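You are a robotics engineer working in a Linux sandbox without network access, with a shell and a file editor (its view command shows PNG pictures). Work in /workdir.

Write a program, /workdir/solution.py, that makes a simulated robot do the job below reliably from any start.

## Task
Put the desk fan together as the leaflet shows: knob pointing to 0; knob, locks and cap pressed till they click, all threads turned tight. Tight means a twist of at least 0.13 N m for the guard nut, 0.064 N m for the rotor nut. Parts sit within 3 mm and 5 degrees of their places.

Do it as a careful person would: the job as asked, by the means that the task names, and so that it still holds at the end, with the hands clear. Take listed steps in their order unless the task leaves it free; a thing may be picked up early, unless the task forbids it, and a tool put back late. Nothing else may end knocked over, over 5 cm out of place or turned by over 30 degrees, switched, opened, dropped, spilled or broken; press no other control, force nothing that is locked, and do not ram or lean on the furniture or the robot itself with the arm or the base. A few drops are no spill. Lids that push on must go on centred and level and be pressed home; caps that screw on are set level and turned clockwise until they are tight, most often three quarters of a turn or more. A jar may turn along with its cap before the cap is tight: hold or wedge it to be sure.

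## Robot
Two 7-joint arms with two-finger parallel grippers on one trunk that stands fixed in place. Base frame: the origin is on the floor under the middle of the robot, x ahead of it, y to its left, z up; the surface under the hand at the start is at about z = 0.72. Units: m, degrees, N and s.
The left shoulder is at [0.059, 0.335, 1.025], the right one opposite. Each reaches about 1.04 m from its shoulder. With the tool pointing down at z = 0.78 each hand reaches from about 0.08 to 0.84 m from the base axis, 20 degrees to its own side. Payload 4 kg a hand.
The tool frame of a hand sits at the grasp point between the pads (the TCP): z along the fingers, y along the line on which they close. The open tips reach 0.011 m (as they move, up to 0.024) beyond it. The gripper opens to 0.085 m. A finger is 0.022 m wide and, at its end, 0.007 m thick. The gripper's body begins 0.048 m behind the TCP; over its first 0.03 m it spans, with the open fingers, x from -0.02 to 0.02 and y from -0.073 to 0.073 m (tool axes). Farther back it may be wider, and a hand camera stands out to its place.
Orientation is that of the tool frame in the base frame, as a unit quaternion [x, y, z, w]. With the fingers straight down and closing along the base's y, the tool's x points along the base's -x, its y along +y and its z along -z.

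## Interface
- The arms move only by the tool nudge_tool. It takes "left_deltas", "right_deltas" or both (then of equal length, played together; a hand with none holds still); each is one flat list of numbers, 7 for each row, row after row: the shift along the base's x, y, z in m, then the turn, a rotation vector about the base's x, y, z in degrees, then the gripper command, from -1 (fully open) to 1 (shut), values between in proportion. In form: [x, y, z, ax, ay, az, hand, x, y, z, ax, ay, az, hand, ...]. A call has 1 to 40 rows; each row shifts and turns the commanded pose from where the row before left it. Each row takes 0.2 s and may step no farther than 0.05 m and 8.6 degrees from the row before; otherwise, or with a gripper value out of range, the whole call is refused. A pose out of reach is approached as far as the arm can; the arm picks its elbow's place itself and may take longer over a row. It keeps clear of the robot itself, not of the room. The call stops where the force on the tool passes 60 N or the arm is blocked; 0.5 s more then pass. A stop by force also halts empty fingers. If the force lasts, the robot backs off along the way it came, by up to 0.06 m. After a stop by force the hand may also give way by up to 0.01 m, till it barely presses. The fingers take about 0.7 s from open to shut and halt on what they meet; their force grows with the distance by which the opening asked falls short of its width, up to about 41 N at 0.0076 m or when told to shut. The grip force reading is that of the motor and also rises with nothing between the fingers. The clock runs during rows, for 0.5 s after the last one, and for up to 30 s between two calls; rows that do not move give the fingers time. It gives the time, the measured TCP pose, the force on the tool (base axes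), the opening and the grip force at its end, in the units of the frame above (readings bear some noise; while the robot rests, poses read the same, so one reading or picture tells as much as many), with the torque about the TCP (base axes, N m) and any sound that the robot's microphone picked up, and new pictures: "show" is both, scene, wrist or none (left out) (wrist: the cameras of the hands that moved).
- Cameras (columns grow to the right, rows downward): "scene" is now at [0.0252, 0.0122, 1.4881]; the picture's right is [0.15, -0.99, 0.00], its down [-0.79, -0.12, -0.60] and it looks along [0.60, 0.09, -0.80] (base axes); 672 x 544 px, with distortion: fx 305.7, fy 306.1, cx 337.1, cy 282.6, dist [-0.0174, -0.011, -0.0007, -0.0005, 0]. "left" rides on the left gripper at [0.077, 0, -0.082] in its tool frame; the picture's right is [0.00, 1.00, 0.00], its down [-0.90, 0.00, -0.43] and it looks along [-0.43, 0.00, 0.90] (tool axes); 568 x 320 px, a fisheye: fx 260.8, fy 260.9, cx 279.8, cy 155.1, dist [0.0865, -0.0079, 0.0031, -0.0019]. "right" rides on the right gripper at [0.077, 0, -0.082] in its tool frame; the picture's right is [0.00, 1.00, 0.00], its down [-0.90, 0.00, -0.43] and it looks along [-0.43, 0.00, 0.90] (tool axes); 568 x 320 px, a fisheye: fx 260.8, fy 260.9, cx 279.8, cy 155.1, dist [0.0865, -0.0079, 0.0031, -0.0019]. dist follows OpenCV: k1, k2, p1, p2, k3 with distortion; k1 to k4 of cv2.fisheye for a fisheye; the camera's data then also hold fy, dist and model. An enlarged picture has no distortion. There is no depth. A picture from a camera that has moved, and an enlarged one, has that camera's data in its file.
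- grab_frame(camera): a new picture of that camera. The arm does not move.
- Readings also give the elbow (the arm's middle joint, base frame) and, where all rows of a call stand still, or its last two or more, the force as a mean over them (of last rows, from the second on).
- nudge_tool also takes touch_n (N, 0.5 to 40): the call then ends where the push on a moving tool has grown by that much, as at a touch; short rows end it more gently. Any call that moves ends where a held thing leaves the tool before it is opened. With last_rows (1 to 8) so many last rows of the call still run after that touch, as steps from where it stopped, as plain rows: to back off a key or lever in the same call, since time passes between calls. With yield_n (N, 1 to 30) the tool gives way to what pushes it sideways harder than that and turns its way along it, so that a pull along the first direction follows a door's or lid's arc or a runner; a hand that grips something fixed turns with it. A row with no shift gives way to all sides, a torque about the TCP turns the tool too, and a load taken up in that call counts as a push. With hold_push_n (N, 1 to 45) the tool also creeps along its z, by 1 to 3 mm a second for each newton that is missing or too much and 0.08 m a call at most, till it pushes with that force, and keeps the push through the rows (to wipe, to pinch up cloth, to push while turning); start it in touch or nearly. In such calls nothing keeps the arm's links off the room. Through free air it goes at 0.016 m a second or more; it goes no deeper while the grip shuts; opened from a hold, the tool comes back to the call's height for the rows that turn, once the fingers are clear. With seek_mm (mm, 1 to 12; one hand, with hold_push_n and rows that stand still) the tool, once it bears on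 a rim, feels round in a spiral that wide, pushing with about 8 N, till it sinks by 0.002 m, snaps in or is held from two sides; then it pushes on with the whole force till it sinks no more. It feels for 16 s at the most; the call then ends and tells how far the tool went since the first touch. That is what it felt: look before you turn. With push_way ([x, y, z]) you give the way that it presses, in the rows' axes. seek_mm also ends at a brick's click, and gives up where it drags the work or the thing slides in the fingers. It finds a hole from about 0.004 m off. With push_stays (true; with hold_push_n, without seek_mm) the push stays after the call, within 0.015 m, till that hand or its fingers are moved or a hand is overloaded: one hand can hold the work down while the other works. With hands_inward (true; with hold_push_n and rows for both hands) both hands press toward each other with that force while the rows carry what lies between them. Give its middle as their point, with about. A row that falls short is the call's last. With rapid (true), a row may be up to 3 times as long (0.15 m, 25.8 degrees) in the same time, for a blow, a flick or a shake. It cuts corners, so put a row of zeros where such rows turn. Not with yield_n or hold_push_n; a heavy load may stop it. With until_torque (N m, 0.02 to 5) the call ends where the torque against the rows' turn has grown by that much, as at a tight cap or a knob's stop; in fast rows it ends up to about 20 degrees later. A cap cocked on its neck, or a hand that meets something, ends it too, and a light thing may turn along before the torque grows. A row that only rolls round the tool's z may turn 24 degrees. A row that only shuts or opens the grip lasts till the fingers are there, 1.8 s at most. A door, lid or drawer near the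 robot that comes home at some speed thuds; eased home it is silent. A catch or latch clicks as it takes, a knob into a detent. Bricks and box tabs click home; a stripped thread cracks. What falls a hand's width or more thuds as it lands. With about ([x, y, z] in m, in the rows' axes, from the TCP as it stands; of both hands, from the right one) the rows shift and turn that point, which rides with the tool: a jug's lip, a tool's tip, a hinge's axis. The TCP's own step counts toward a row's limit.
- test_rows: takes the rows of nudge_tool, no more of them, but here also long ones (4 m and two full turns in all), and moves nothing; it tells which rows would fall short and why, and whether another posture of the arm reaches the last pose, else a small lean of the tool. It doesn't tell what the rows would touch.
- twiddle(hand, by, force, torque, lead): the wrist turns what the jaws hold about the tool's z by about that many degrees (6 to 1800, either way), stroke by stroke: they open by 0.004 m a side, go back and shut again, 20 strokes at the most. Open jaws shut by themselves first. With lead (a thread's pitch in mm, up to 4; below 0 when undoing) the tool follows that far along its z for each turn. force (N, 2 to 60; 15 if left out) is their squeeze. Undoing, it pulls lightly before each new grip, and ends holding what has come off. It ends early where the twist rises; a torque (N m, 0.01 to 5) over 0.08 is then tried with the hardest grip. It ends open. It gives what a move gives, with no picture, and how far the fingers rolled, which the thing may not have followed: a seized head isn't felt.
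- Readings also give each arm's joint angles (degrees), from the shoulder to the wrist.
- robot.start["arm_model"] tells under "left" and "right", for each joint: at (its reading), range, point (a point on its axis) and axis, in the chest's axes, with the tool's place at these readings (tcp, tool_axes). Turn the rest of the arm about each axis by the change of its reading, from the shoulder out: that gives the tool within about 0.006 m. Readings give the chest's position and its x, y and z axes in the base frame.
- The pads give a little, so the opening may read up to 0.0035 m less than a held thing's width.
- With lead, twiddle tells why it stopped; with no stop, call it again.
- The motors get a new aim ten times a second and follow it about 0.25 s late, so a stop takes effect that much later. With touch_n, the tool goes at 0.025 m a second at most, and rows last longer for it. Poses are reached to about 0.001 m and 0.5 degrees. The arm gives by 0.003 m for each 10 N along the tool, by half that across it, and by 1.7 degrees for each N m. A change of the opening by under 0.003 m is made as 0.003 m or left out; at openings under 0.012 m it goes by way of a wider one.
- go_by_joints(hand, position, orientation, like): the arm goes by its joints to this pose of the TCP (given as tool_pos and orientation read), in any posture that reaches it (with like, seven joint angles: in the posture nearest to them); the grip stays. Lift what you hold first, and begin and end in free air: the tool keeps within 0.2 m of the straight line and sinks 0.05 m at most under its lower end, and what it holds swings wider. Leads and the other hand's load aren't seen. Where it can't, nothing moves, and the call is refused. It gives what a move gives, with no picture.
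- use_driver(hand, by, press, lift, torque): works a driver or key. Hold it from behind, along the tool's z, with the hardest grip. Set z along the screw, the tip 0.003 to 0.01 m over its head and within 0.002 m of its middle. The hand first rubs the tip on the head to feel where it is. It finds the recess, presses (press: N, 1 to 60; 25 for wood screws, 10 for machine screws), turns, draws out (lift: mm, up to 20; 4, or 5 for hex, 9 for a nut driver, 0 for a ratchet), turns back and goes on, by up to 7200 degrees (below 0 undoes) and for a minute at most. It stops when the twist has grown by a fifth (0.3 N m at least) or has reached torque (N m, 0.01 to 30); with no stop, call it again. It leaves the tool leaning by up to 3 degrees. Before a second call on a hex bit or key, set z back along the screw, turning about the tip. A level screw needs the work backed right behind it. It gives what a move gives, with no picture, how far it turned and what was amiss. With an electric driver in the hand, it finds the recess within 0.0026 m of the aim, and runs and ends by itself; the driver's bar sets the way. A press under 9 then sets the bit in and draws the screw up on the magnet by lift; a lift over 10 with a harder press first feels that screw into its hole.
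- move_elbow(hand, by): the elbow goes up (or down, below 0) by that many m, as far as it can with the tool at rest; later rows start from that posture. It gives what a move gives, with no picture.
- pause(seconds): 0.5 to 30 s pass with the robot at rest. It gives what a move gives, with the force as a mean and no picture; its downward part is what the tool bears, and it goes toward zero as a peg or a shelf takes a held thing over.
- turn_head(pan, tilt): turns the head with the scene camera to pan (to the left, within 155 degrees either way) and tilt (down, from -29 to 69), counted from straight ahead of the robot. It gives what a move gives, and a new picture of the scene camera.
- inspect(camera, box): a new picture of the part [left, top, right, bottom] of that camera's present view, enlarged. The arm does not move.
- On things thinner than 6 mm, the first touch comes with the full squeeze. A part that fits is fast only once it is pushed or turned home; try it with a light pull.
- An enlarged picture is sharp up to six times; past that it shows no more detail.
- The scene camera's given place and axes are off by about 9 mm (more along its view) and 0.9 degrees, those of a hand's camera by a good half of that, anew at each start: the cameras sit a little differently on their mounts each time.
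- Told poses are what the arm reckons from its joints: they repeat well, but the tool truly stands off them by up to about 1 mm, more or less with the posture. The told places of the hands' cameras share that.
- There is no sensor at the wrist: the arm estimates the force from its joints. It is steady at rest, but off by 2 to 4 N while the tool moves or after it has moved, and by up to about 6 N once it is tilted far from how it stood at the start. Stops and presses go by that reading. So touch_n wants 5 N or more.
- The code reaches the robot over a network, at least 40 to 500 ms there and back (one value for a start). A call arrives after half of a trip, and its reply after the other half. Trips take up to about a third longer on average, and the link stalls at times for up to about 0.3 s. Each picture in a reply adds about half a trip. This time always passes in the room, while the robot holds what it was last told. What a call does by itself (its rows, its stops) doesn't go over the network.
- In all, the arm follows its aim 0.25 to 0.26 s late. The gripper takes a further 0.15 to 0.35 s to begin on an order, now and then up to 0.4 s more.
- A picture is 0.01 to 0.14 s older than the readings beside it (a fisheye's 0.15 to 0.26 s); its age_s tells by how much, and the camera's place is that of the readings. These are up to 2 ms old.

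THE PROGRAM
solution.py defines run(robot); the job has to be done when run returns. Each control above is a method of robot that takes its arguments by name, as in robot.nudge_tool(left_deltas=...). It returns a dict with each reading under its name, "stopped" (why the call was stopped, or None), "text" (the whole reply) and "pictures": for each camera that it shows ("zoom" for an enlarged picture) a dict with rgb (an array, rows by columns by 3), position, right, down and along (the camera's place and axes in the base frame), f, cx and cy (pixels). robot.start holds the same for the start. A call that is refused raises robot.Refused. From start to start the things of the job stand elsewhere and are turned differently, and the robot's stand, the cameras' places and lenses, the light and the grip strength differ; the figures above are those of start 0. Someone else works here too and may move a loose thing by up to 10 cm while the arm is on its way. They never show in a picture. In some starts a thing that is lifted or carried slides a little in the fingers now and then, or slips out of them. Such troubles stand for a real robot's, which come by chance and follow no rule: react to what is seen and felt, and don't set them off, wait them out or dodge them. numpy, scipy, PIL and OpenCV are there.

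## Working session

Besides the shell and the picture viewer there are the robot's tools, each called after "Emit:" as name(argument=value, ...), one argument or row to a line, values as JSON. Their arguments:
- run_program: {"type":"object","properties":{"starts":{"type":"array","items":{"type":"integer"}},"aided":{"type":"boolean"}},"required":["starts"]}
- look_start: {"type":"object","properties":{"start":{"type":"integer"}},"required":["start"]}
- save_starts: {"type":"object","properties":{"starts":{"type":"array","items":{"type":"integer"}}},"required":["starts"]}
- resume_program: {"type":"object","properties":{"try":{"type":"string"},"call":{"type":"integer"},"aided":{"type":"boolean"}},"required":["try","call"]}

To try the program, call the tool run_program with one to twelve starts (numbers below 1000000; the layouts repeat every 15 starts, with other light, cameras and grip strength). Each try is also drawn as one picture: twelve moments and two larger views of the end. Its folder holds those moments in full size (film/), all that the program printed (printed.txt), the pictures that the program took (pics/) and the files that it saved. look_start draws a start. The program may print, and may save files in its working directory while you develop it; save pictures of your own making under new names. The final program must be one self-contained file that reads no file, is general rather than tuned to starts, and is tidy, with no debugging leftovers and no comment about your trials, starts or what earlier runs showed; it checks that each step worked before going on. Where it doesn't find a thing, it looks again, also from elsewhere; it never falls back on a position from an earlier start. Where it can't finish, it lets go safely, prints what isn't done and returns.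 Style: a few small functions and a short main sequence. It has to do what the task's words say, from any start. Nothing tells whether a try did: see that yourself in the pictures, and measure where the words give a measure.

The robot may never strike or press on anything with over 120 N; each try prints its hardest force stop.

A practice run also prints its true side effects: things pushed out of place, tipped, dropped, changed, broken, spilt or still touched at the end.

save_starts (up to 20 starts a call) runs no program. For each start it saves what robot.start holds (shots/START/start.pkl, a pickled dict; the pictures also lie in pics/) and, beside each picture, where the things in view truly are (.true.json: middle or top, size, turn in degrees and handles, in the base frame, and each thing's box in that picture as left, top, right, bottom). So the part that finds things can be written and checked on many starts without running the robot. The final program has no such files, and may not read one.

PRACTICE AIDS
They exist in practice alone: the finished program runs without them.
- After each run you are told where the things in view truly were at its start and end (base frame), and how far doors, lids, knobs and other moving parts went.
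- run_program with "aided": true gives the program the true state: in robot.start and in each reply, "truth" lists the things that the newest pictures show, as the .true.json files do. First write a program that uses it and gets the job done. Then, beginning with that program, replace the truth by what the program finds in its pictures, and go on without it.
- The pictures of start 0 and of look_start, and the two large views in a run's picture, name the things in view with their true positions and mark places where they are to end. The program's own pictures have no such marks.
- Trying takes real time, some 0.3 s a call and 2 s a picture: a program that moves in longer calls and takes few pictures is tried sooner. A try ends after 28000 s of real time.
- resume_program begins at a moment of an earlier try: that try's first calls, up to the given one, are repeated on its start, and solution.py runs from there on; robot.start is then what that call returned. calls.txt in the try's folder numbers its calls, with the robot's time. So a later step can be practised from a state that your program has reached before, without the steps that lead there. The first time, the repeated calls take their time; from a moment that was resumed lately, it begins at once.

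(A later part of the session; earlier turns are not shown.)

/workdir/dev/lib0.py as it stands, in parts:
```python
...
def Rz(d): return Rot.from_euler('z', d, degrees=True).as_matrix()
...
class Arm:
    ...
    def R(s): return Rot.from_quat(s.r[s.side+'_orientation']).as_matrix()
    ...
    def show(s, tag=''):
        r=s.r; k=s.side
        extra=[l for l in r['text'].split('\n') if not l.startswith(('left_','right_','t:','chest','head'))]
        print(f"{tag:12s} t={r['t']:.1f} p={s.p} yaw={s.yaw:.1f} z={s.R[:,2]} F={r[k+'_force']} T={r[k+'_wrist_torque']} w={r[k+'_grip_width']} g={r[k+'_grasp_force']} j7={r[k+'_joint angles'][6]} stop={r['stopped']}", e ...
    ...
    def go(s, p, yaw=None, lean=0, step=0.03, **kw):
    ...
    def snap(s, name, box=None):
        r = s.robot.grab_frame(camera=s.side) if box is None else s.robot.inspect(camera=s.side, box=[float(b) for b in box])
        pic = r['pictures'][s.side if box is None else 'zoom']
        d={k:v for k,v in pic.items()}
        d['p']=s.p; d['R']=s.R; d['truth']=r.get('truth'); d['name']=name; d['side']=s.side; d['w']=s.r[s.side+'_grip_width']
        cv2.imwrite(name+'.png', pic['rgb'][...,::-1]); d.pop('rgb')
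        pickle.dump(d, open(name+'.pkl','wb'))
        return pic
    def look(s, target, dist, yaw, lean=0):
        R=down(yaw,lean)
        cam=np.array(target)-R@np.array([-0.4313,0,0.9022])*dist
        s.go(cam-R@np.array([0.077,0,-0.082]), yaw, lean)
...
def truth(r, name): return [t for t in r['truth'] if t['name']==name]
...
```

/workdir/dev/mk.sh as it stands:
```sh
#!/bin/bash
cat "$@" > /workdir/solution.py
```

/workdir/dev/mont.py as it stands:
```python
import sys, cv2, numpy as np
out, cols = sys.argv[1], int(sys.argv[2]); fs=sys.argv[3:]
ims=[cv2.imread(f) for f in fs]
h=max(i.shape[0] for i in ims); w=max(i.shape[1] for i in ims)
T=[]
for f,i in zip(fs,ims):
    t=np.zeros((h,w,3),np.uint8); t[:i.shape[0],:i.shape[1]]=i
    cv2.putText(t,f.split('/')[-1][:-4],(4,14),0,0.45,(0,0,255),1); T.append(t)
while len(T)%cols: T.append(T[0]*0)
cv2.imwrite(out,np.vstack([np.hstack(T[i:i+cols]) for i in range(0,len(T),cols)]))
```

View /tmp/a.png

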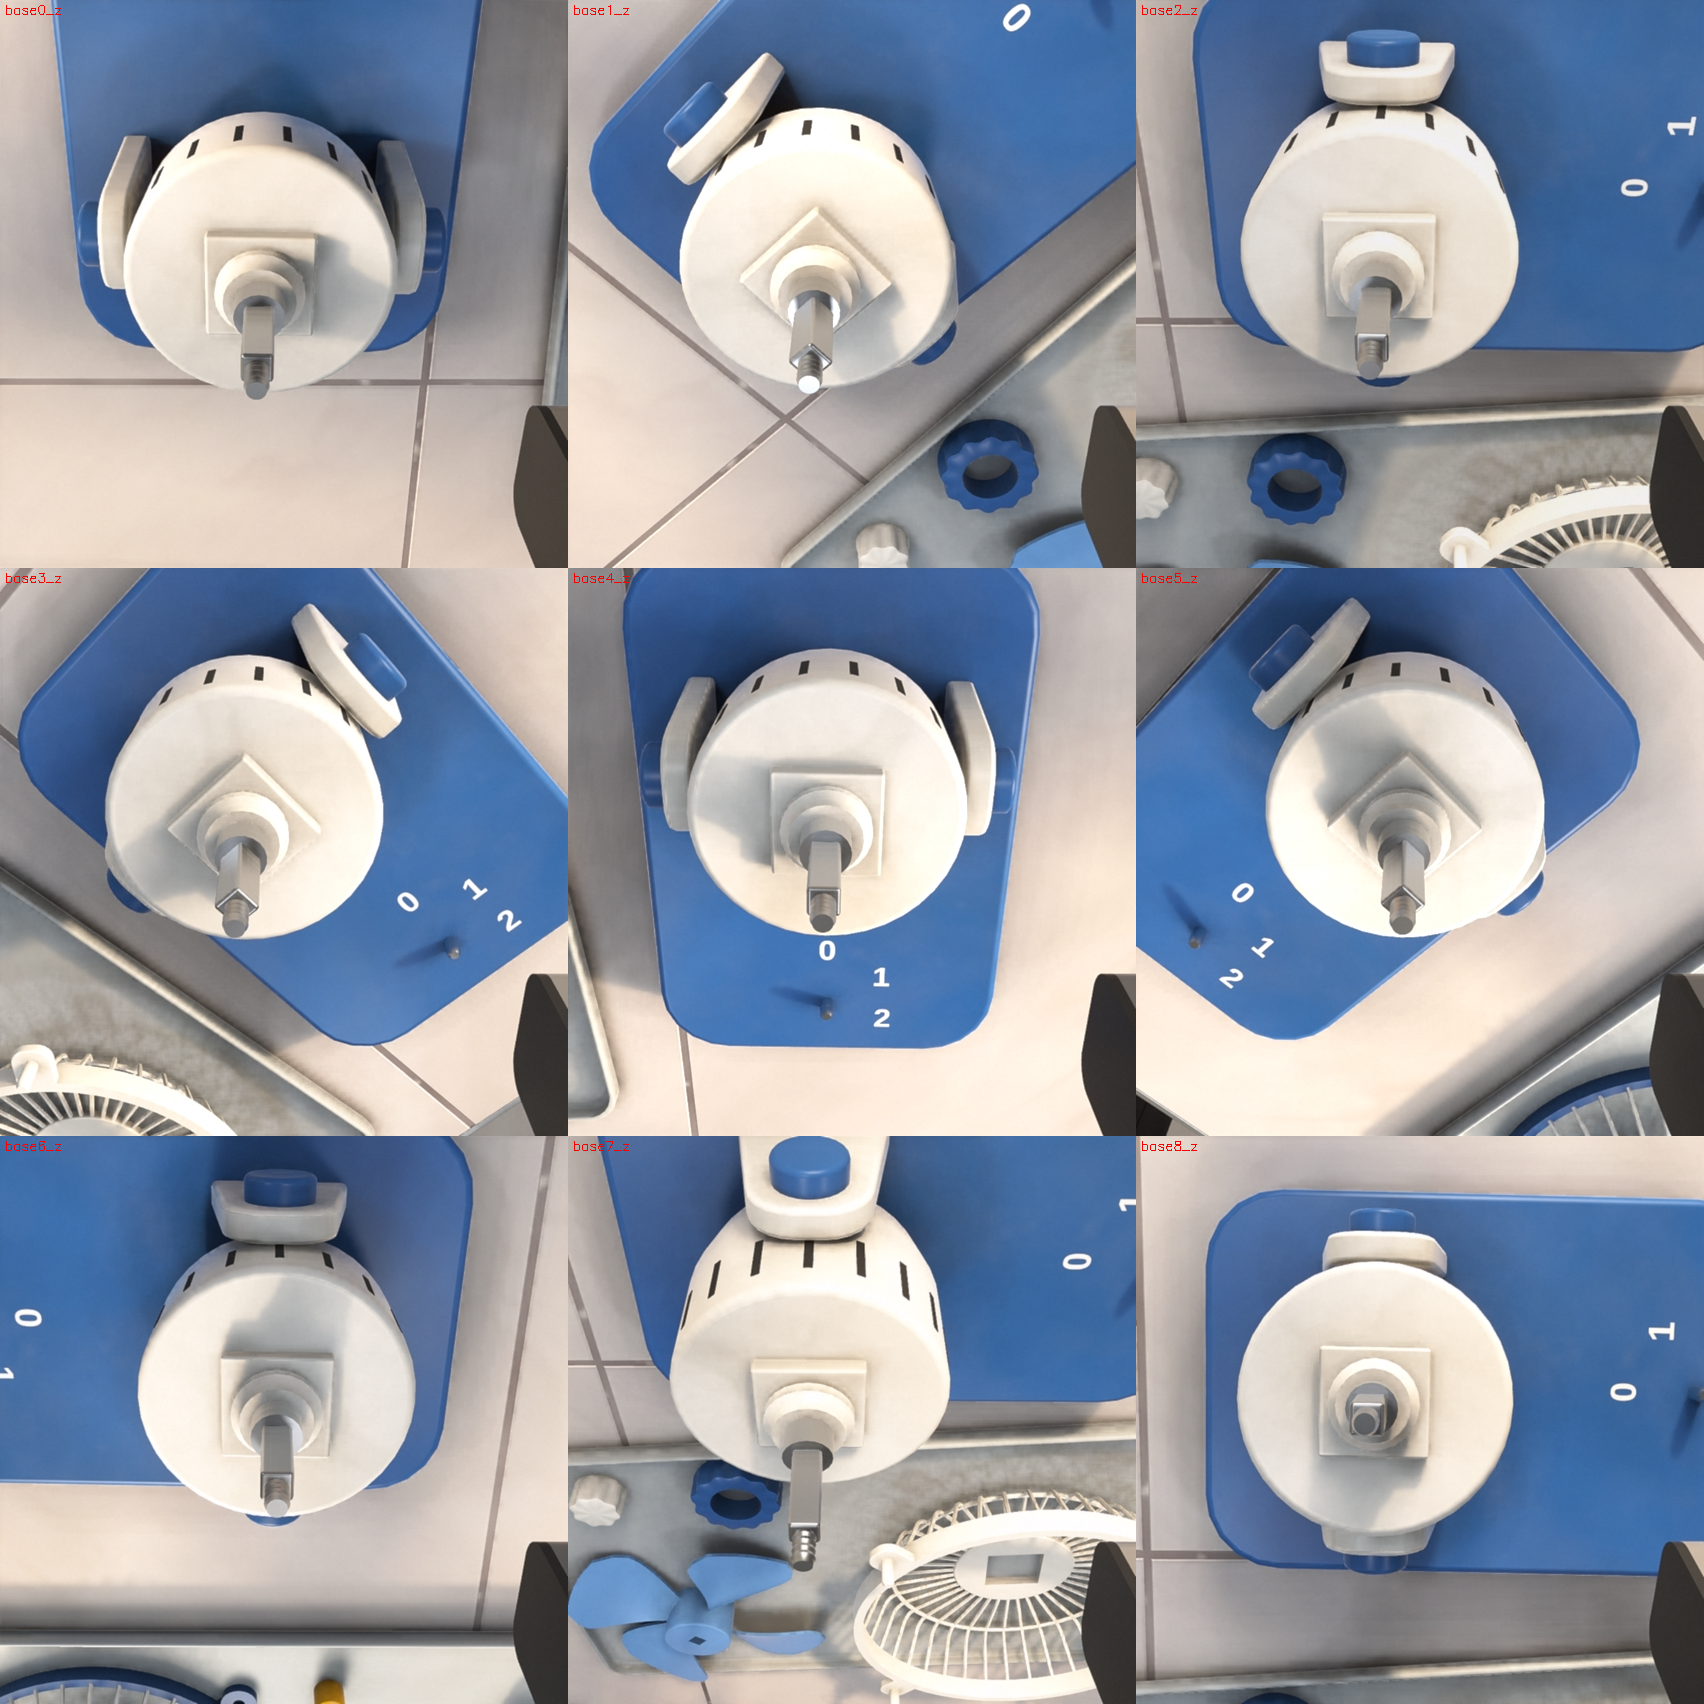

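View /tmp/b.png

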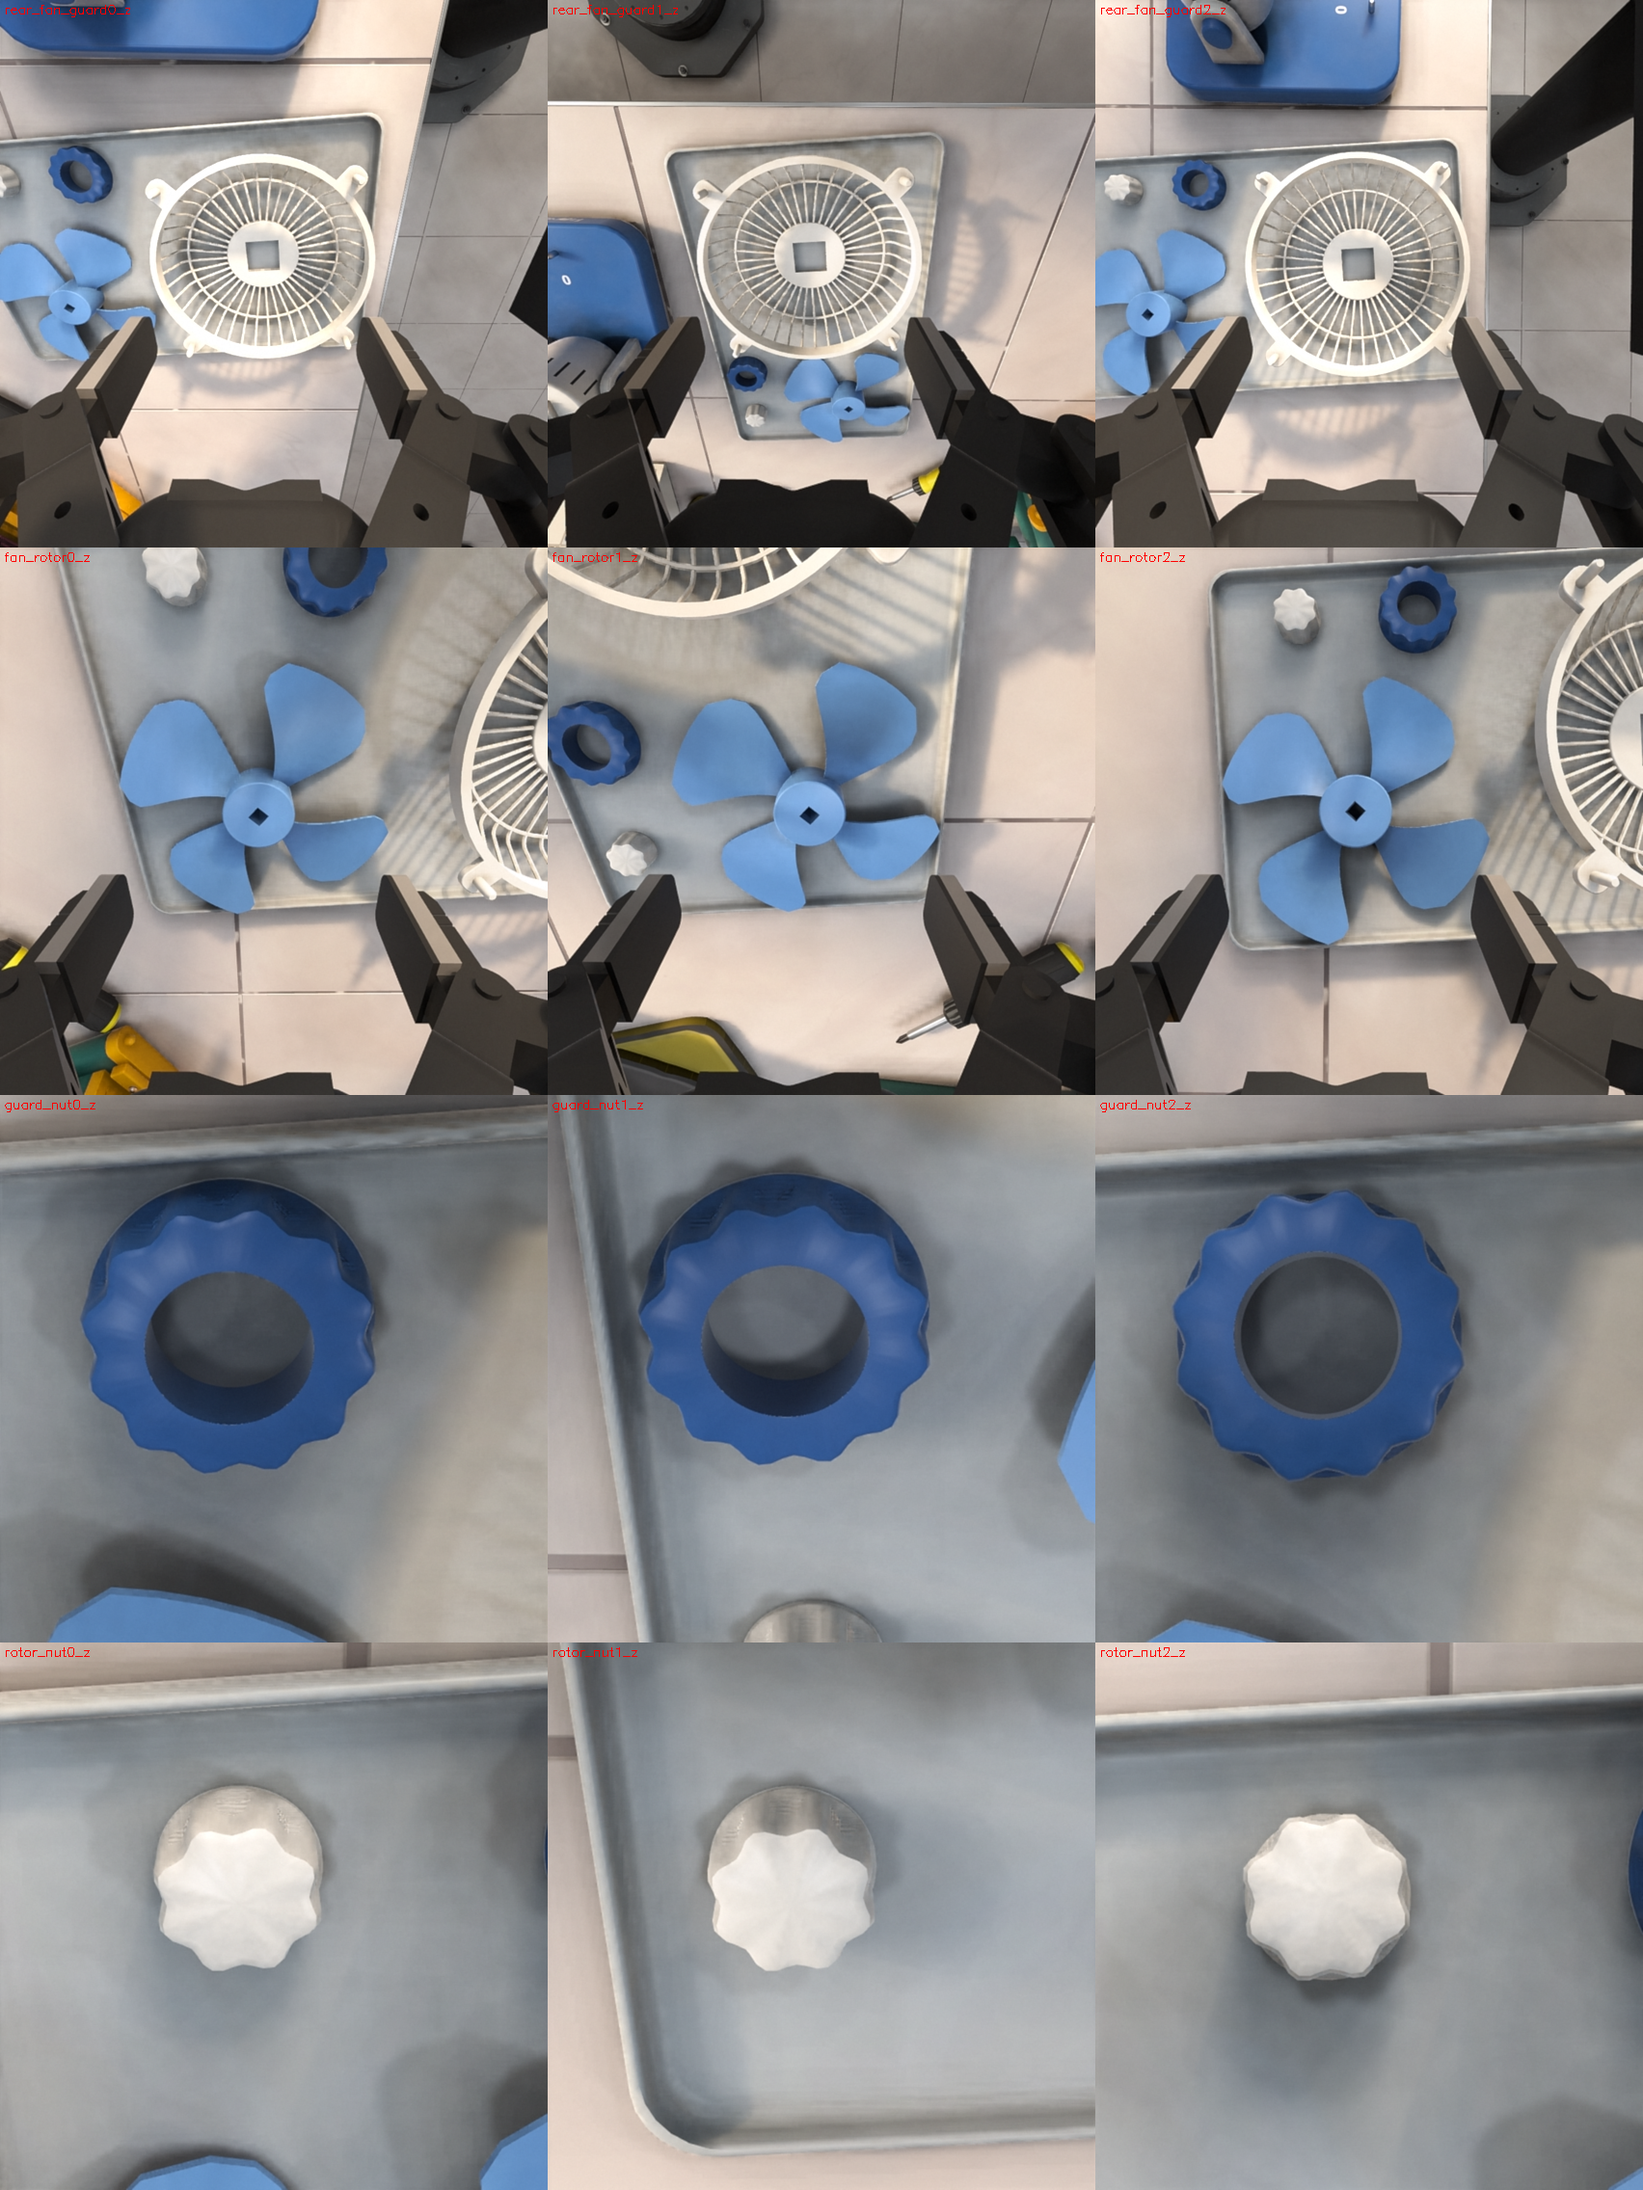

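View /tmp/c.png

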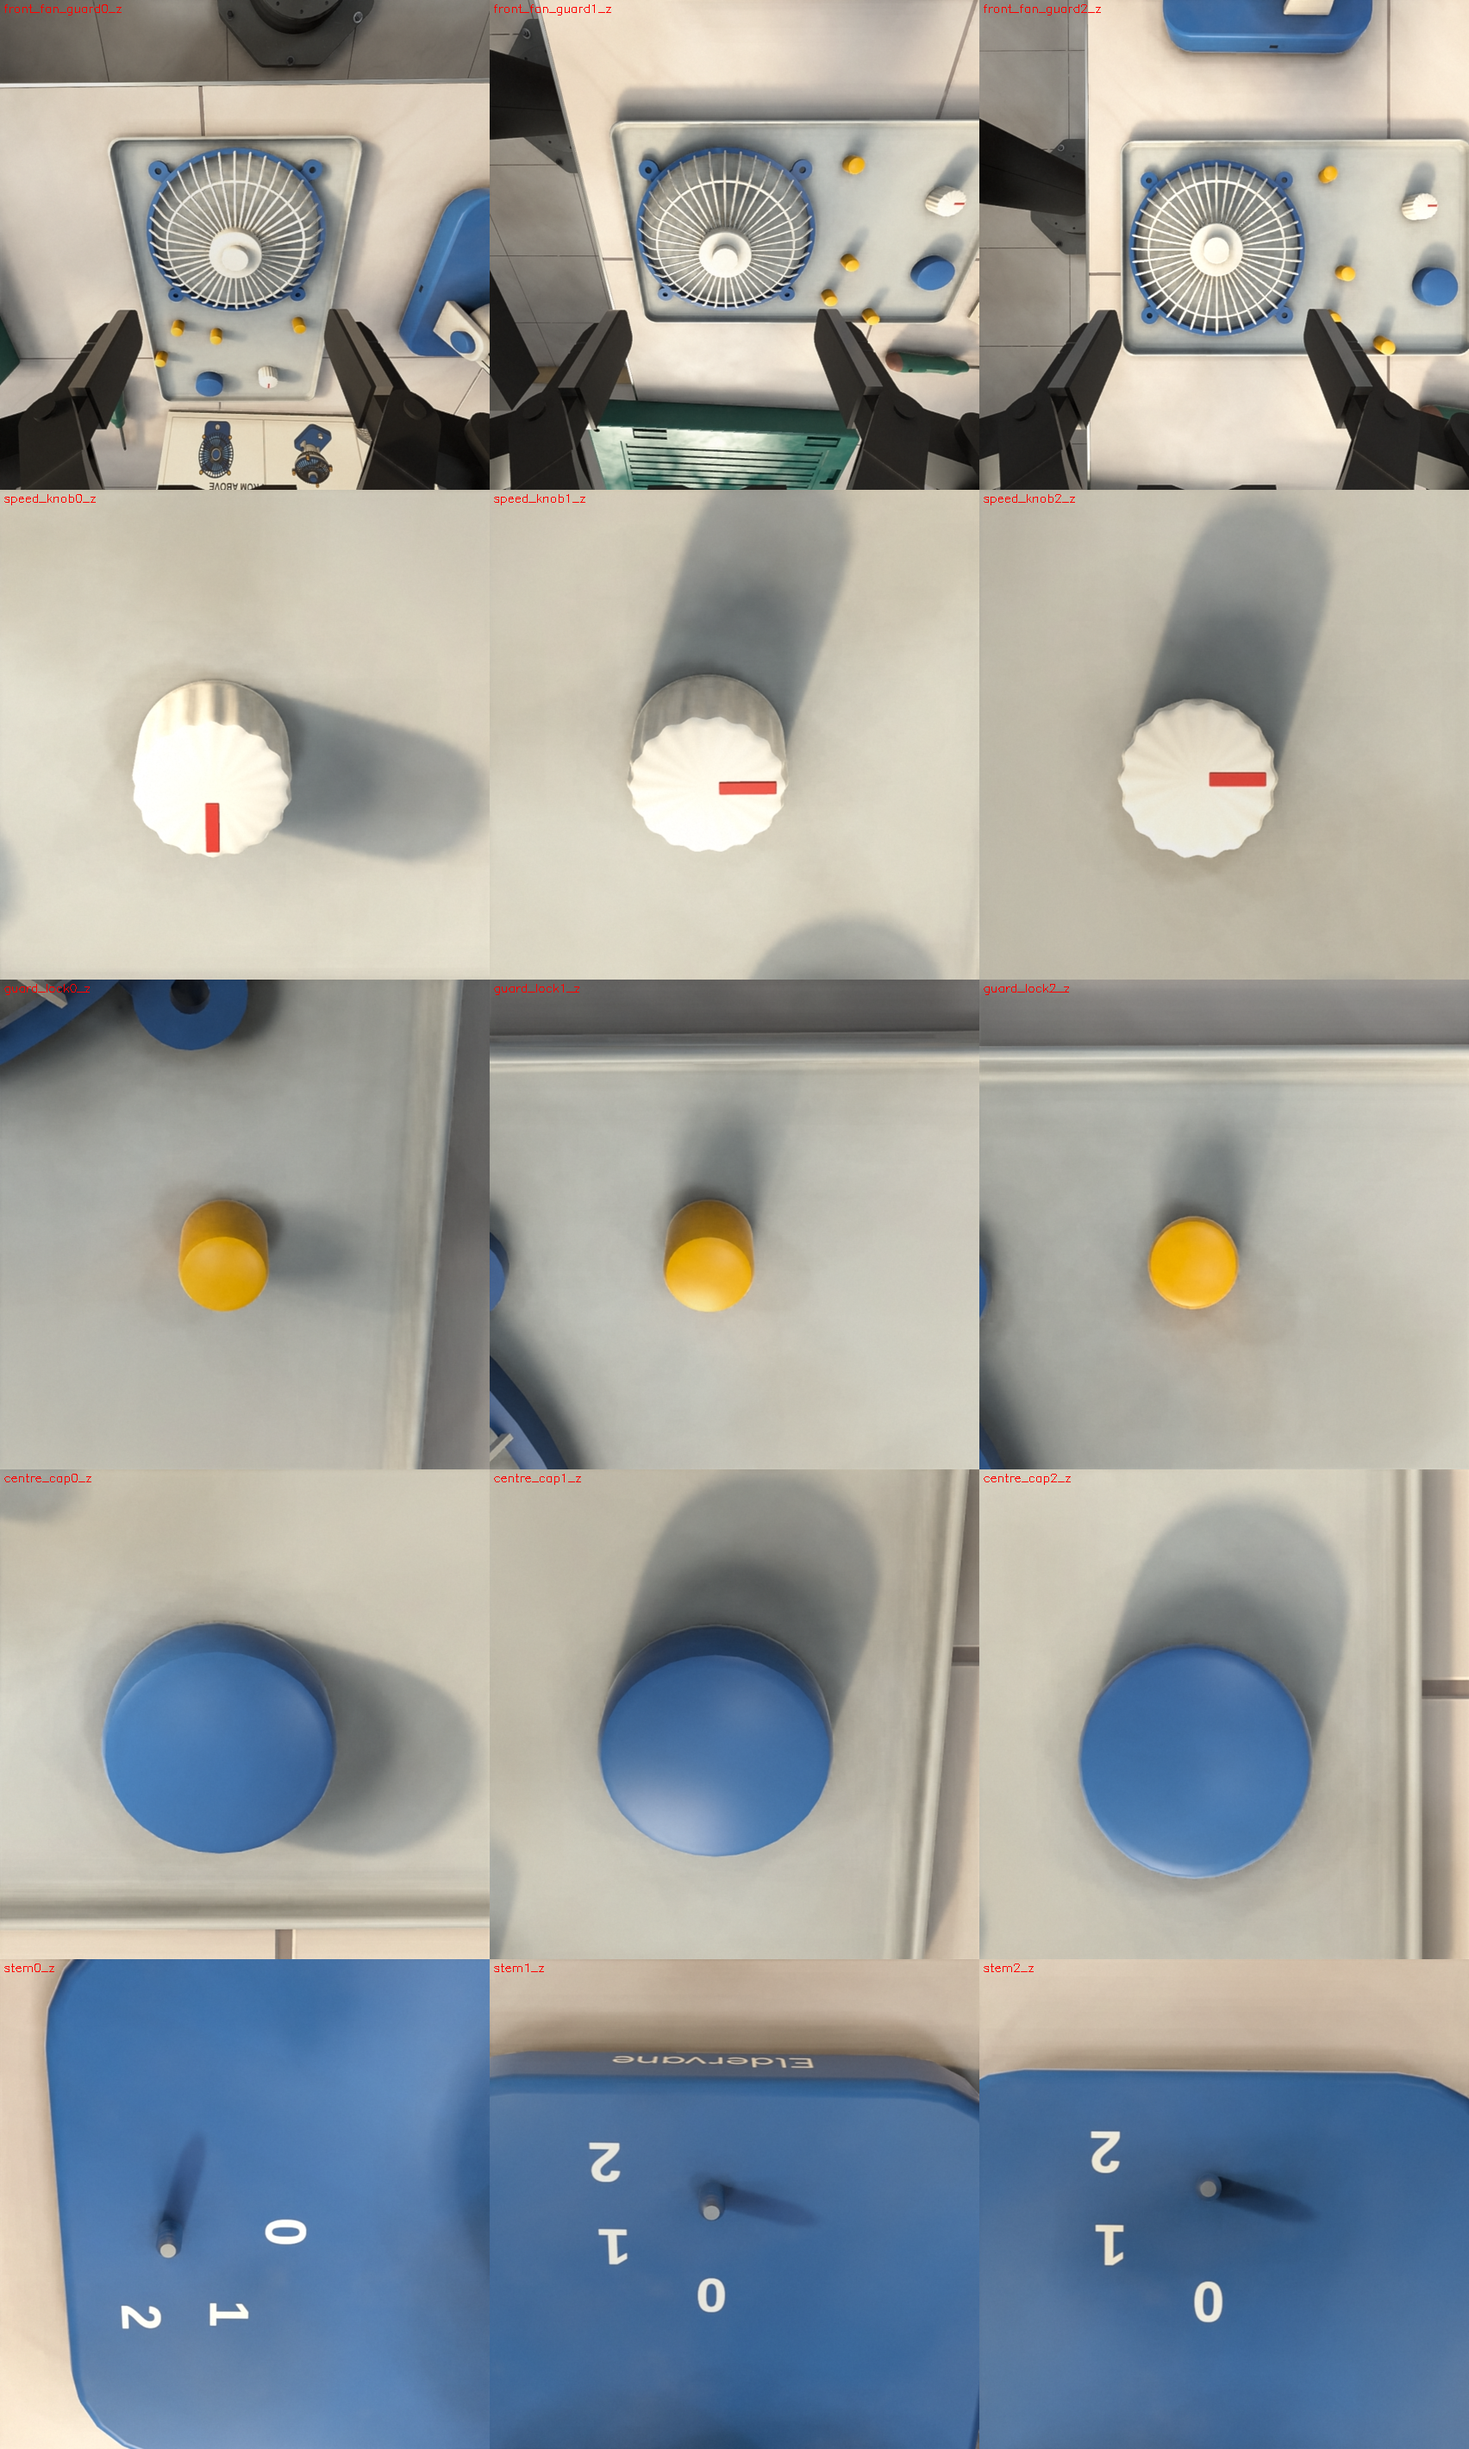

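```bash
cd /workdir/dev; cat > off.py <<'EOF'
import numpy as np, cv2, pickle, glob, json
from scipy.spatial.transform import Rotation as Rot
from scipy.optimize import least_squares
np.set_printoptions(precision=4, suppress=True, linewidth=200)
class V:
    def __init__(s, fn, cal=np.zeros(6)):
        d=pickle.load(open(fn+'.pkl','rb')); s.d=d; s.name=fn.split('/')[-1]
        s.rgb=cv2.imread(fn+'.png')[...,::-1].copy()
        s.R0=Rot.from_matrix(np.array([d['right'],d['down'],d['along']]).T).as_matrix(); s.c0=np.array(d['position'])
        s.f,s.cx,s.cy=d['f'],d['cx'],d['cy']; s.set(cal)
    def set(s,cal):
        s.R=s.R0@Rot.from_rotvec(cal[3:6]).as_matrix(); s.c=s.c0+s.R0@cal[:3]
    def ray(s,uv):
        uv=np.atleast_2d(uv); d=np.c_[(uv[:,0]-s.cx)/s.f,(uv[:,1]-s.cy)/s.f,np.ones(len(uv))]@s.R.T
        return d/np.linalg.norm(d,axis=1)[:,None]
    def proj(s,P):
        q=(np.asarray(P)-s.c)@s.R
        return np.stack([q[...,0]/q[...,2]*s.f+s.cx,q[...,1]/q[...,2]*s.f+s.cy],-1)
    def onz(s,uv,z):
        d=s.ray(uv); return s.c+d*((z-s.c[2])/d[:,2])[:,None]
    def ortho(s,c,z,half,res=0.00025,yaw=0):
        n=int(2*half/res); g=(np.arange(n)-(n-1)/2)*res
        X,Y=np.meshgrid(g,-g); a=np.radians(yaw)
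        P=np.stack([c[0]+X*np.cos(a)-Y*np.sin(a),c[1]+X*np.sin(a)+Y*np.cos(a),X*0+z],-1)
        uv=s.proj(P).astype(np.float32); return cv2.remap(s.rgb,uv[...,0],uv[...,1],cv2.INTER_CUBIC)
def calib(vs, verbose=True):
    sift=cv2.SIFT_create(contrastThreshold=0.01)
    K=[]
    for v in vs:
        g=cv2.cvtColor(v.rgb,cv2.COLOR_RGB2GRAY)
        k,d=sift.detectAndCompute(g,None); K.append((np.array([x.pt for x in k])-0.25,d,np.array([x.size for x in k])))
    M=[]
    for i in range(len(vs)):
        for j in range(i):
            m=cv2.BFMatcher().knnMatch(K[i][1],K[j][1],k=2)
            m=np.array([(a.queryIdx,a.trainIdx) for a,b in m if a.distance<0.7*b.distance]).reshape(-1,2)
            if len(m): M.append((i,j,K[i][0][m[:,0]],K[j][0][m[:,1]]))
    def res(x,full=False):
        for v in vs: v.set(x)
        out=[];Z=[]
        for i,j,a,b in M:
            da,db=vs[i].ray(a),vs[j].ray(b); n=np.cross(da,db); t=vs[j].c-vs[i].c; nn=np.linalg.norm(n,axis=1)
            s=np.einsum('ij,ij->i',np.cross(t,db),n)/nn**2
            out.append(n@t/nn*1000); Z.append(vs[i].c+da*s[:,None])
        return (out,Z) if full else np.concatenate(out)
    x=np.zeros(6)
    for th,sc in ((12,2),(2,0.4),(0.8,0.2)):
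        o,Z=res(x,True)
        M=[(i,j,a[k],b[k]) for (i,j,a,b),r,z in zip(M,o,Z) for k in [(abs(r)<th)&(z[:,2]>0.69)&(z[:,2]<0.9)] if k.any()]
        x=least_squares(lambda x:np.r_[res(x),x[:3]*10,x[3:]*5],x,loss='soft_l1',f_scale=sc,x_scale=1e-3).x
        r=res(x)
        if verbose: print(len(r),x[:3]*1000,np.degrees(x[3:]),np.median(abs(r)))
    return x,np.concatenate(res(x,True)[1])
EOF
cat > /tmp/t.py <<'EOF'
import sys; sys.path.insert(0,'/workdir/dev')
from off import *
D='/workdir/runs/003_start0/'
vs=[V(f[:-4]) for f in sorted(glob.glob(D+'*_z.pkl'))]
print(vs[0].d['f'],vs[0].d['cx'],vs[0].d['cy'])
x,P=calib([v for v in vs if v.name.startswith('base')])
print(np.histogram(P[:,2],np.arange(0.71,0.76,0.001))[0])
x,P=calib([v for v in vs if v.d['side']=='left'])
print(np.histogram(P[:,2],np.arange(0.71,0.76,0.001))[0])
np.save('/workdir/dev/calL0.npy',x)
x,P=calib([v for v in vs if v.d['side']=='right'])
print(np.histogram(P[:,2],np.arange(0.71,0.76,0.001))[0])
np.save('/workdir/dev/calR0.npy',x)
EOF
time python3 /tmp/t.py
```

```text
746.7 270.3 268.8
554 [  0.5292   0.5263 217.0397] [-21.5583 -29.2072  29.0785] 0.36161116157201567
554 [ -0.4837   0.798  218.4394] [-39.6676 -34.2566  74.8998] 0.3678152957502909
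525 [ -0.5565   0.7512 218.5031] [-41.6666 -36.1108  77.2599] 0.3152860406739527
[0 0 0 0 0 0 0 0 0 0 0 0 0 0 0 0 0 0 0 0 0 0 0 0 0 0 0 0 0 0 0 0 0 0 0 0 0 0 0 0 0 0 0 0 0 0 0 0 0 0]
1165 [3.5234 0.7919 2.338 ] [-0.0803 -0.1435 -0.1034] 0.8007406910839358
777 [3.9168 1.1659 1.297 ] [-0.0592 -0.1752 -0.1641] 0.30194682585829163
606 [3.9857 1.1236 1.1525] [-0.0774 -0.1871 -0.1468] 0.20241414471678834
[ 1  0  0  2  5  7  2  3 10 11 28 25 25 15  9 13 10 16 10 11  8  5  5  6  5  4  9 12 15  8  4  5  0  2  1  2  0 18 64 75  9  8  1  1  1  3  2  0  0  0]
266 [ 1.3567 -9.5724  7.4124] [0.3777 0.0287 0.3612] 0.6579096318511749
193 [ 1.7426 -9.1501  6.4307] [ 0.5468 -0.064   0.4075] 0.3333164004611724
153 [ 2.1223 -9.2641  6.1892] [ 0.5167 -0.1411  0.3608] 0.1923457381895458
[ 0  1  0  0  0  1  0  1  0  3  1  4  7  3  2  0  4  3  1  0  3  1  1  0  3  3 19  7  0  2 10  1  1  1  0 20 18 19  2  2  3  0  1  1  1  0  0  0  0  0]
real	0m6.091s
user	0m7.282s
sys	0m0.323s
```

```bash
cd /workdir/dev; cat > e2.py <<'EOF'
def run(robot):
    L=Arm(robot,'left'); R=Arm(robot,'right'); S=robot.start
    b=truth(S,'desk fan base')[0]; c=np.array(b['centre']); 
    v=Rz(b['yaw'])[:,1]
    ax=c+0.035*v; dg=c-0.062*v; dg[2]=0.748
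    def zoom_at(A,name,P,half):
        pic=A.robot.grab_frame(camera=A.side)['pictures'][A.side]
        q=(P-pic['position'])@np.array([pic['right'],pic['down'],pic['along']]).T
        r=np.hypot(*q[:2]); th=np.arctan2(r,q[2]); k=pic['dist']; th*=1+k[0]*th**2+k[1]*th**4+k[2]*th**6+k[3]*th**8
        u,w=pic['cx']+pic['f']*th*q[0]/r, pic['cy']+pic['fy']*th*q[1]/r
        h=half/np.linalg.norm(q)*pic['f']
        try: A.snap(name,[u-h,w-h,u+h,w+h])
        except robot.Refused as e: print(name,e)
    for A,yaws,park in ((L,(-180,-120,-60,0,60,110),[0.45,0.4,1.0]),(R,(180,120,60,0,-60,-100),[0.45,-0.3,1.0])):
        k=A.side[0]; i=0
        for y in yaws:
            A.go([dg[0],dg[1],0.91],y); A.show('cal'); zoom_at(A,f'{k}cal{i:02d}',dg,0.05); i+=1
        y=yaws[3]
        for d,lean in (([0,0,0.1],0),([0,0.1,0],0),([0,-0.1,0],0),([-0.1,0,0],0),([0.07,0,0],0),([0.03,0,-0.01],25),([-0.1,0,0],-20),([-0.02,0,-0.09],0)):
            A.go(np.array([dg[0],dg[1],0.91])+[d[0],d[1],0],y,lean)
            A.go(np.array([dg[0],dg[1],0.91])+d,y,lean); A.show('cal'); zoom_at(A,f'{k}cal{i:02d}',dg,0.05); i+=1
        A.go(A.p+[0,0,0.12],y)
        if k=='l':
            A.go([0.45,0.12,0.95],-180)
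            for j,(lean,dist) in enumerate(((-45,0.25),(-55,0.3))):
                A.look([ax[0],ax[1],0.85],dist,-180,lean); A.show('side'); zoom_at(A,f'side{j}',np.array([ax[0],ax[1],0.845]),0.04)
                zoom_at(A,f'sidestem{j}',dg-0.015*v,0.03)
            A.go([0.42,0.36,0.95],-180,-30)
            A.look([0.486,0.361,0.77],0.3,-180,-40); A.show('side'); zoom_at(A,'siderear',np.array([0.486,0.361,0.76]),0.12)
            zoom_at(A,'siderearpin',np.array([0.415,0.28,0.77]),0.03)
        else:
            A.go([0.42,-0.17,0.95],180,-30)
            A.look([0.502,-0.17,0.75],0.3,180,-40); A.show('side'); zoom_at(A,'sidefront',np.array([0.502,-0.17,0.75]),0.12)
            zoom_at(A,'sidefronthub',np.array([0.502,-0.17,0.765]),0.04)
        A.go(park,yaws[1])
EOF
./mk.sh lib0.py e2.py
```

```text
(no output)
```

Emit:
run_program(
  starts=[0],
  aided=true,
)

```text
start 0: the program ran to its end; ended at 133 s after 127 calls; force stops 0; side effects: none; picture: runs/004_start0/film.png
truly, at the start (base frame, m): desk fan base middle [0.557, 0.124, 0.798], turned -91.0 degrees; rear fan guard middle [0.486, 0.361, 0.753], turned -86.0 degrees; fan rotor middle [0.681, 0.409, 0.737], turned -41.0 degrees; front fan guard middle [0.502, -0.17, 0.748], turned -90.0 degrees; speed knob middle [0.725, -0.125, 0.732], turned -90.0 degrees; guard nut middle [0.644, 0.283, 0.731], turned -86.0 degrees; rotor nut middle [0.719, 0.288, 0.732], turned -86.0 degrees; guard lock middle [0.625, -0.089, 0.731], turned -94.0 degrees; guard lock middle [0.644, -0.198, 0.731], turned -29.0 degrees; guard lock middle [0.687, -0.278, 0.731], turned -84.0 degrees; guard lock middle [0.629, -0.248, 0.731], turned 120.0 degrees; centre cap middle [0.744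, -0.213, 0.73], turned 90.0 degrees; rotor draining tray middle [0.574, 0.367, 0.726], turned -86.0 degrees; guard draining tray middle [0.59, -0.17, 0.726], turned -90.0 degrees
truly, at the end (base frame, m): desk fan base middle [0.557, 0.124, 0.798], turned -91.0 degrees; rear fan guard middle [0.486, 0.361, 0.753], turned -86.0 degrees; fan rotor middle [0.681, 0.409, 0.737], turned -41.0 degrees; front fan guard middle [0.502, -0.17, 0.748], turned -90.0 degrees; speed knob middle [0.725, -0.125, 0.732], turned -90.0 degrees; guard nut middle [0.644, 0.283, 0.731], turned -86.0 degrees; rotor nut middle [0.719, 0.288, 0.732], turned -86.0 degrees; guard lock middle [0.625, -0.089, 0.731], turned -94.0 degrees; guard lock middle [0.644, -0.198, 0.731], turned -29.0 degrees; guard lock middle [0.687, -0.278, 0.731], turned -84.0 degrees; guard lock middle [0.629, -0.248, 0.731], turned 120.0 degrees; centre cap middle [0.744, -0.213, 0.73], turned 90.0 degrees; rotor draining tray middle [0.574, 0.367, 0.726], turned -86.0 degrees; guard draining tray middle [0.59, -0.17, 0.726], turned -90.0 degrees; screwdriver middle [0.83, -0.369, 0.731], turned 84.0 degrees
87.9 p=[0.4947 0.125  0.9104] yaw=-99.9 z=[-0.0044 -0.001  -1.    ] F=[0.4, 2.1, 1.4] T=[-0.26, 0.1, -0.02] w=0.0851 g=0.1 j7=-138.7 stop=None ["right joints allow a turn about the tool's z of: [40.0, -340.0]"]
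cal          t=93.3 p=[0.4953 0.125  1.0104] yaw=-0.2 z=[-0.002  0.002 -1.   ] F=[2.4, 1.4, 0.5] T=[-0.1, 0.38, -0.04] w=0.0851 g=0.1 j7=-47.4 stop=None ["right joints allow a turn about the tool's z of: [140.0, -240.0]"]
cal          t=96.6 p=[0.4948 0.225  0.9091] yaw=0.2 z=[-0.004   0.01   -0.9999] F=[0.4, 0.7, 1.3] T=[-0.11, 0.2, 0.03] w=0.0851 g=0.1 j7=-51.7 stop=None ["right joints allow a turn about the tool's z of: [120.0, -230.0]"]
cal          t=100.6 p=[0.4958 0.0259 0.9097] yaw=-0.2 z=[-0.002 -0.002 -1.   ] F=[0.2, 1.4, 0.8] T=[-0.24, 0.15, -0.05] w=0.0851 g=0.1 j7=-41.2 stop=None ["right joints allow a turn about the tool's z of: [170.0, -250.0]"]
cal          t=104.1 p=[0.3953 0.1248 0.9098] yaw=0.2 z=[-0.004 -0.004 -1.   ] F=[0.9, 1.9, 1.3] T=[-0.32, 0.18, 0.03] w=0.0851 g=0.0 j7=-56.0 stop=None ["right joints allow a turn about the tool's z of: [150.0, -260.0]"]
rcal09 -42.42140380410935 is not a number from 0 to 320
cal          t=107.6 p=[0.5649 0.1263 0.9093] yaw=-0.2 z=[ 0.006 -0.002 -1.   ] F=[0.5, 1.6, 1.2] T=[-0.17, 0.14, -0.06] w=0.0851 g=0.1 j7=-43.5 stop=None ["right joints allow a turn about the tool's z of: [140.0, -230.0]"]
cal          t=110.8 p=[0.5244 0.1259 0.8992] yaw=0.2 z=[ 0.422  -0.0011 -0.9066] F=[2.3, 1.9, 0.6] T=[-0.24, 0.27, -0.01] w=0.0851 g=0.1 j7=-63.8 stop=None ["right joints allow a turn about the tool's z of: [160.0, -260.0]"]
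cal          t=114.4 p=[0.3948 0.1252 0.9094] yaw=-0.1 z=[-0.3503  0.0023 -0.9366] F=[1.1, 1.0, 1.6] T=[-0.05, 0.28, 0.08] w=0.0851 g=0.0 j7=-47.8 stop=None ["right joints allow a turn about the tool's z of: [140.0, -250.0]"]
rcal12 -126.78547717961891 is not a number from 0 to 320
cal          t=117.7 p=[0.4753 0.1251 0.8192] yaw=0.3 z=[ 0.002  0.002 -1.   ] F=[-0.3, 2.5, 2.0] T=[-0.28, 0.02, -0.02] w=0.0851 g=0.1 j7=-49.2 stop=None ["right joints allow a turn about the tool's z of: [150.0, -250.0]"]
side         t=128.4 p=[ 0.3701 -0.1694  0.8936] yaw=180.2 z=[ 0.5893 -0.0007 -0.8079] F=[1.7, 2.9, -1.4] T=[-0.35, -0.01, -0.14] w=0.0851 g=0.0 j7=40.4 stop=None ['right hand out of reach, approached as far as the arm can: row 3 (row 3: joint 4 at its end (1 is at the shoulder); short by 0.014 m and 1.0 degrees)', "right joints allow a turn about the tool's z of: [210.0, -130.0]"]
```

```bash
cd /workdir/runs/004_start0; ls *.png | tr '\n' ' '; python3 /workdir/dev/mont.py /tmp/a.png 3 side0.png side1.png sidestem1.png siderear.png siderearpin.png sidefront.png; cat > /tmp/t.py <<'EOF'
import sys; sys.path.insert(0,'/workdir/dev')
from off import *
D='/workdir/runs/004_start0/'
def digits(v):
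    o=v.rgb.astype(np.float32); w=o[...,0]/(o[...,2]+5)
    n,lab,st,cen=cv2.connectedComponentsWithStats(((w>0.75)&(o[...,0]>120)).astype(np.uint8))
    out=[]
    for i in range(1,n):
        P=v.onz(cen[i],0.748)[0]
        sz=np.linalg.norm(P-v.c)/v.f
        if 12e-6<st[i,4]*sz*sz<70e-6 and np.hypot(P[0]-0.495,P[1]-0.115)<0.045:
            m=cv2.dilate((lab==i).astype(np.uint8),np.ones((7,7)))>0
            r=o[...,0]; lo,hi=np.percentile(r[m],[10,90]); wt=np.clip((r-lo)/(hi-lo)*2-0.5,0,1)*m
            yy,xx=np.mgrid[:568,:568]; Q=v.onz(np.c_[xx[m],yy[m]],0.748); ww=wt[m]*np.linalg.norm(Q-v.c,axis=1)**3
            P=(Q*ww[:,None]).sum(0)/ww.sum(); out.append((P,v.proj(P)))
    out.sort(key=lambda a:-a[0][0]); return out
for k in 'lr':
    cal=np.load(f'/workdir/dev/cal{k.upper()}0.npy')
    vs=[V(f[:-4],cal) for f in sorted(glob.glob(D+k+'cal*.pkl'))]
    obs=[(v,np.array([u for p,u in d])) for v in vs for d in [digits(v)] if len(d)==3]
    P0=np.array([p for p,u in digits(obs[0][0])])
    for free in ('plain','f','z'):
      def res(x):
        out=[]
        for v,u in obs:
            v.set(x[:6]); P=x[6:15].reshape(3,3)
            f0=v.f; v.f=f0*(1+x[15]); 
            out.append(((v.proj(P)-u)*np.linalg.norm(P-v.c,axis=1)[:,None]/v.f*1000).ravel()); v.f=f0
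        return np.r_[np.concatenate(out),x[15]*(1e4 if free!='f' else 1),(x[8:15:3]-0.748)*(1e4 if free=='z' else 0)]
      s=least_squares(res,np.r_[cal,P0.ravel(),0],x_scale=1e-3); x=s.x
      print(k,free,len(obs),x[:3]*1000,np.degrees(x[3:6]),x[15],x[6:15],np.std(s.fun))
      if free=='plain': print([v.name for v,u in obs]); print(s.fun[:-4].reshape(-1,3,2).mean(1).round(2).T); np.save(f'/workdir/dev/cal{k.upper()}1.npy',x[:6])
EOF
python3 /tmp/t.py
```

```text
film.png lcal00.png lcal01.png lcal02.png lcal03.png lcal04.png lcal05.png lcal06.png lcal07.png lcal08.png lcal10.png lcal11.png lcal13.png rcal00.png rcal01.png rcal02.png rcal03.png rcal04.png rcal05.png rcal06.png rcal07.png rcal08.png rcal10.png rcal11.png rcal13.png side0.png side1.png sidefront.png sidefronthub.png l plain 9 [ 4.0875  1.3965 -0.2231] [-0.0432 -0.229   0.0876] -7.901687353029452e-08 [0.5026 0.1256 0.7491 0.4879 0.1021 0.7492 0.4658 0.1013 0.7492] 0.09318416712596184
['lcal02', 'lcal03', 'lcal04', 'lcal05', 'lcal06', 'lcal07', 'lcal10', 'lcal11', 'lcal13']
[[ 0.02  0.05 -0.05  0.04 -0.11  0.01  0.09  0.06 -0.1 ]
 [ 0.06  0.02  0.21 -0.08 -0.15  0.13 -0.03  0.   -0.17]]
l f 9 [4.1781 1.1301 2.1589] [-0.0985 -0.2504  0.0883] -0.00911026485714498 [0.5026 0.1256 0.7491 0.4879 0.1021 0.7491 0.4658 0.1013 0.7492] 0.08619499218097236
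l z 9 [4.1541 0.8584 0.3605] [-0.0685 -0.2412  0.073 ] -9.21160072008392e-08 [0.5026 0.1256 0.748  0.488  0.102  0.748  0.4658 0.1012 0.748 ] 0.12241794138543938
r plain 11 [ 2.3858 -9.3276  3.5107] [ 0.2863 -0.2     0.5143] -4.108610989479042e-08 [0.5035 0.1255 0.748  0.4889 0.102  0.748  0.4667 0.1011 0.748 ] 0.12431905446256113
['rcal00', 'rcal01', 'rcal02', 'rcal03', 'rcal04', 'rcal05', 'rcal06', 'rcal07', 'rcal10', 'rcal11', 'rcal13']
[[ 0.01  0.16 -0.17 -0.23  0.26  0.11  0.   -0.01 -0.18  0.14 -0.09]
 [ 0.11  0.22  0.03 -0.01 -0.16 -0.1  -0.07  0.02  0.03  0.   -0.07]]
r f 11 [ 2.4334 -9.4006  4.5668] [ 0.2727 -0.2114  0.5145] -0.004075248745316606 [0.5035 0.1255 0.748  0.4889 0.102  0.748  0.4667 0.1011 0.748 ] 0.1233488044924829
r z 11 [ 2.385  -9.3224  3.505 ] [ 0.2865 -0.1998  0.5145] -4.112926349520433e-08 [0.5035 0.1254 0.748  0.4889 0.102  0.748  0.4667 0.1011 0.748 ] 0.1243301403001215[ WARN:0@0.018] global loadsave.cpp:275 findDecoder imread_('sidestem1.png'): can't open/read file: check file path/integrity
[ WARN:0@0.018] global loadsave.cpp:275 findDecoder imread_('siderear.png'): can't open/read file: check file path/integrity
[ WARN:0@0.018] global loadsave.cpp:275 findDecoder imread_('siderearpin.png'): can't open/read file: check file path/integrity
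Traceback (most recent call last):
  File "/workdir/dev/mont.py", line 4, in <module>
    h=max(i.shape[0] for i in ims); w=max(i.shape[1] for i in ims)
  File "/workdir/dev/mont.py", line 4, in <genexpr>
    h=max(i.shape[0] for i in ims); w=max(i.shape[1] for i in ims)
          ^^^^^^^
AttributeError: 'NoneType' object has no attribute 'shape'
```

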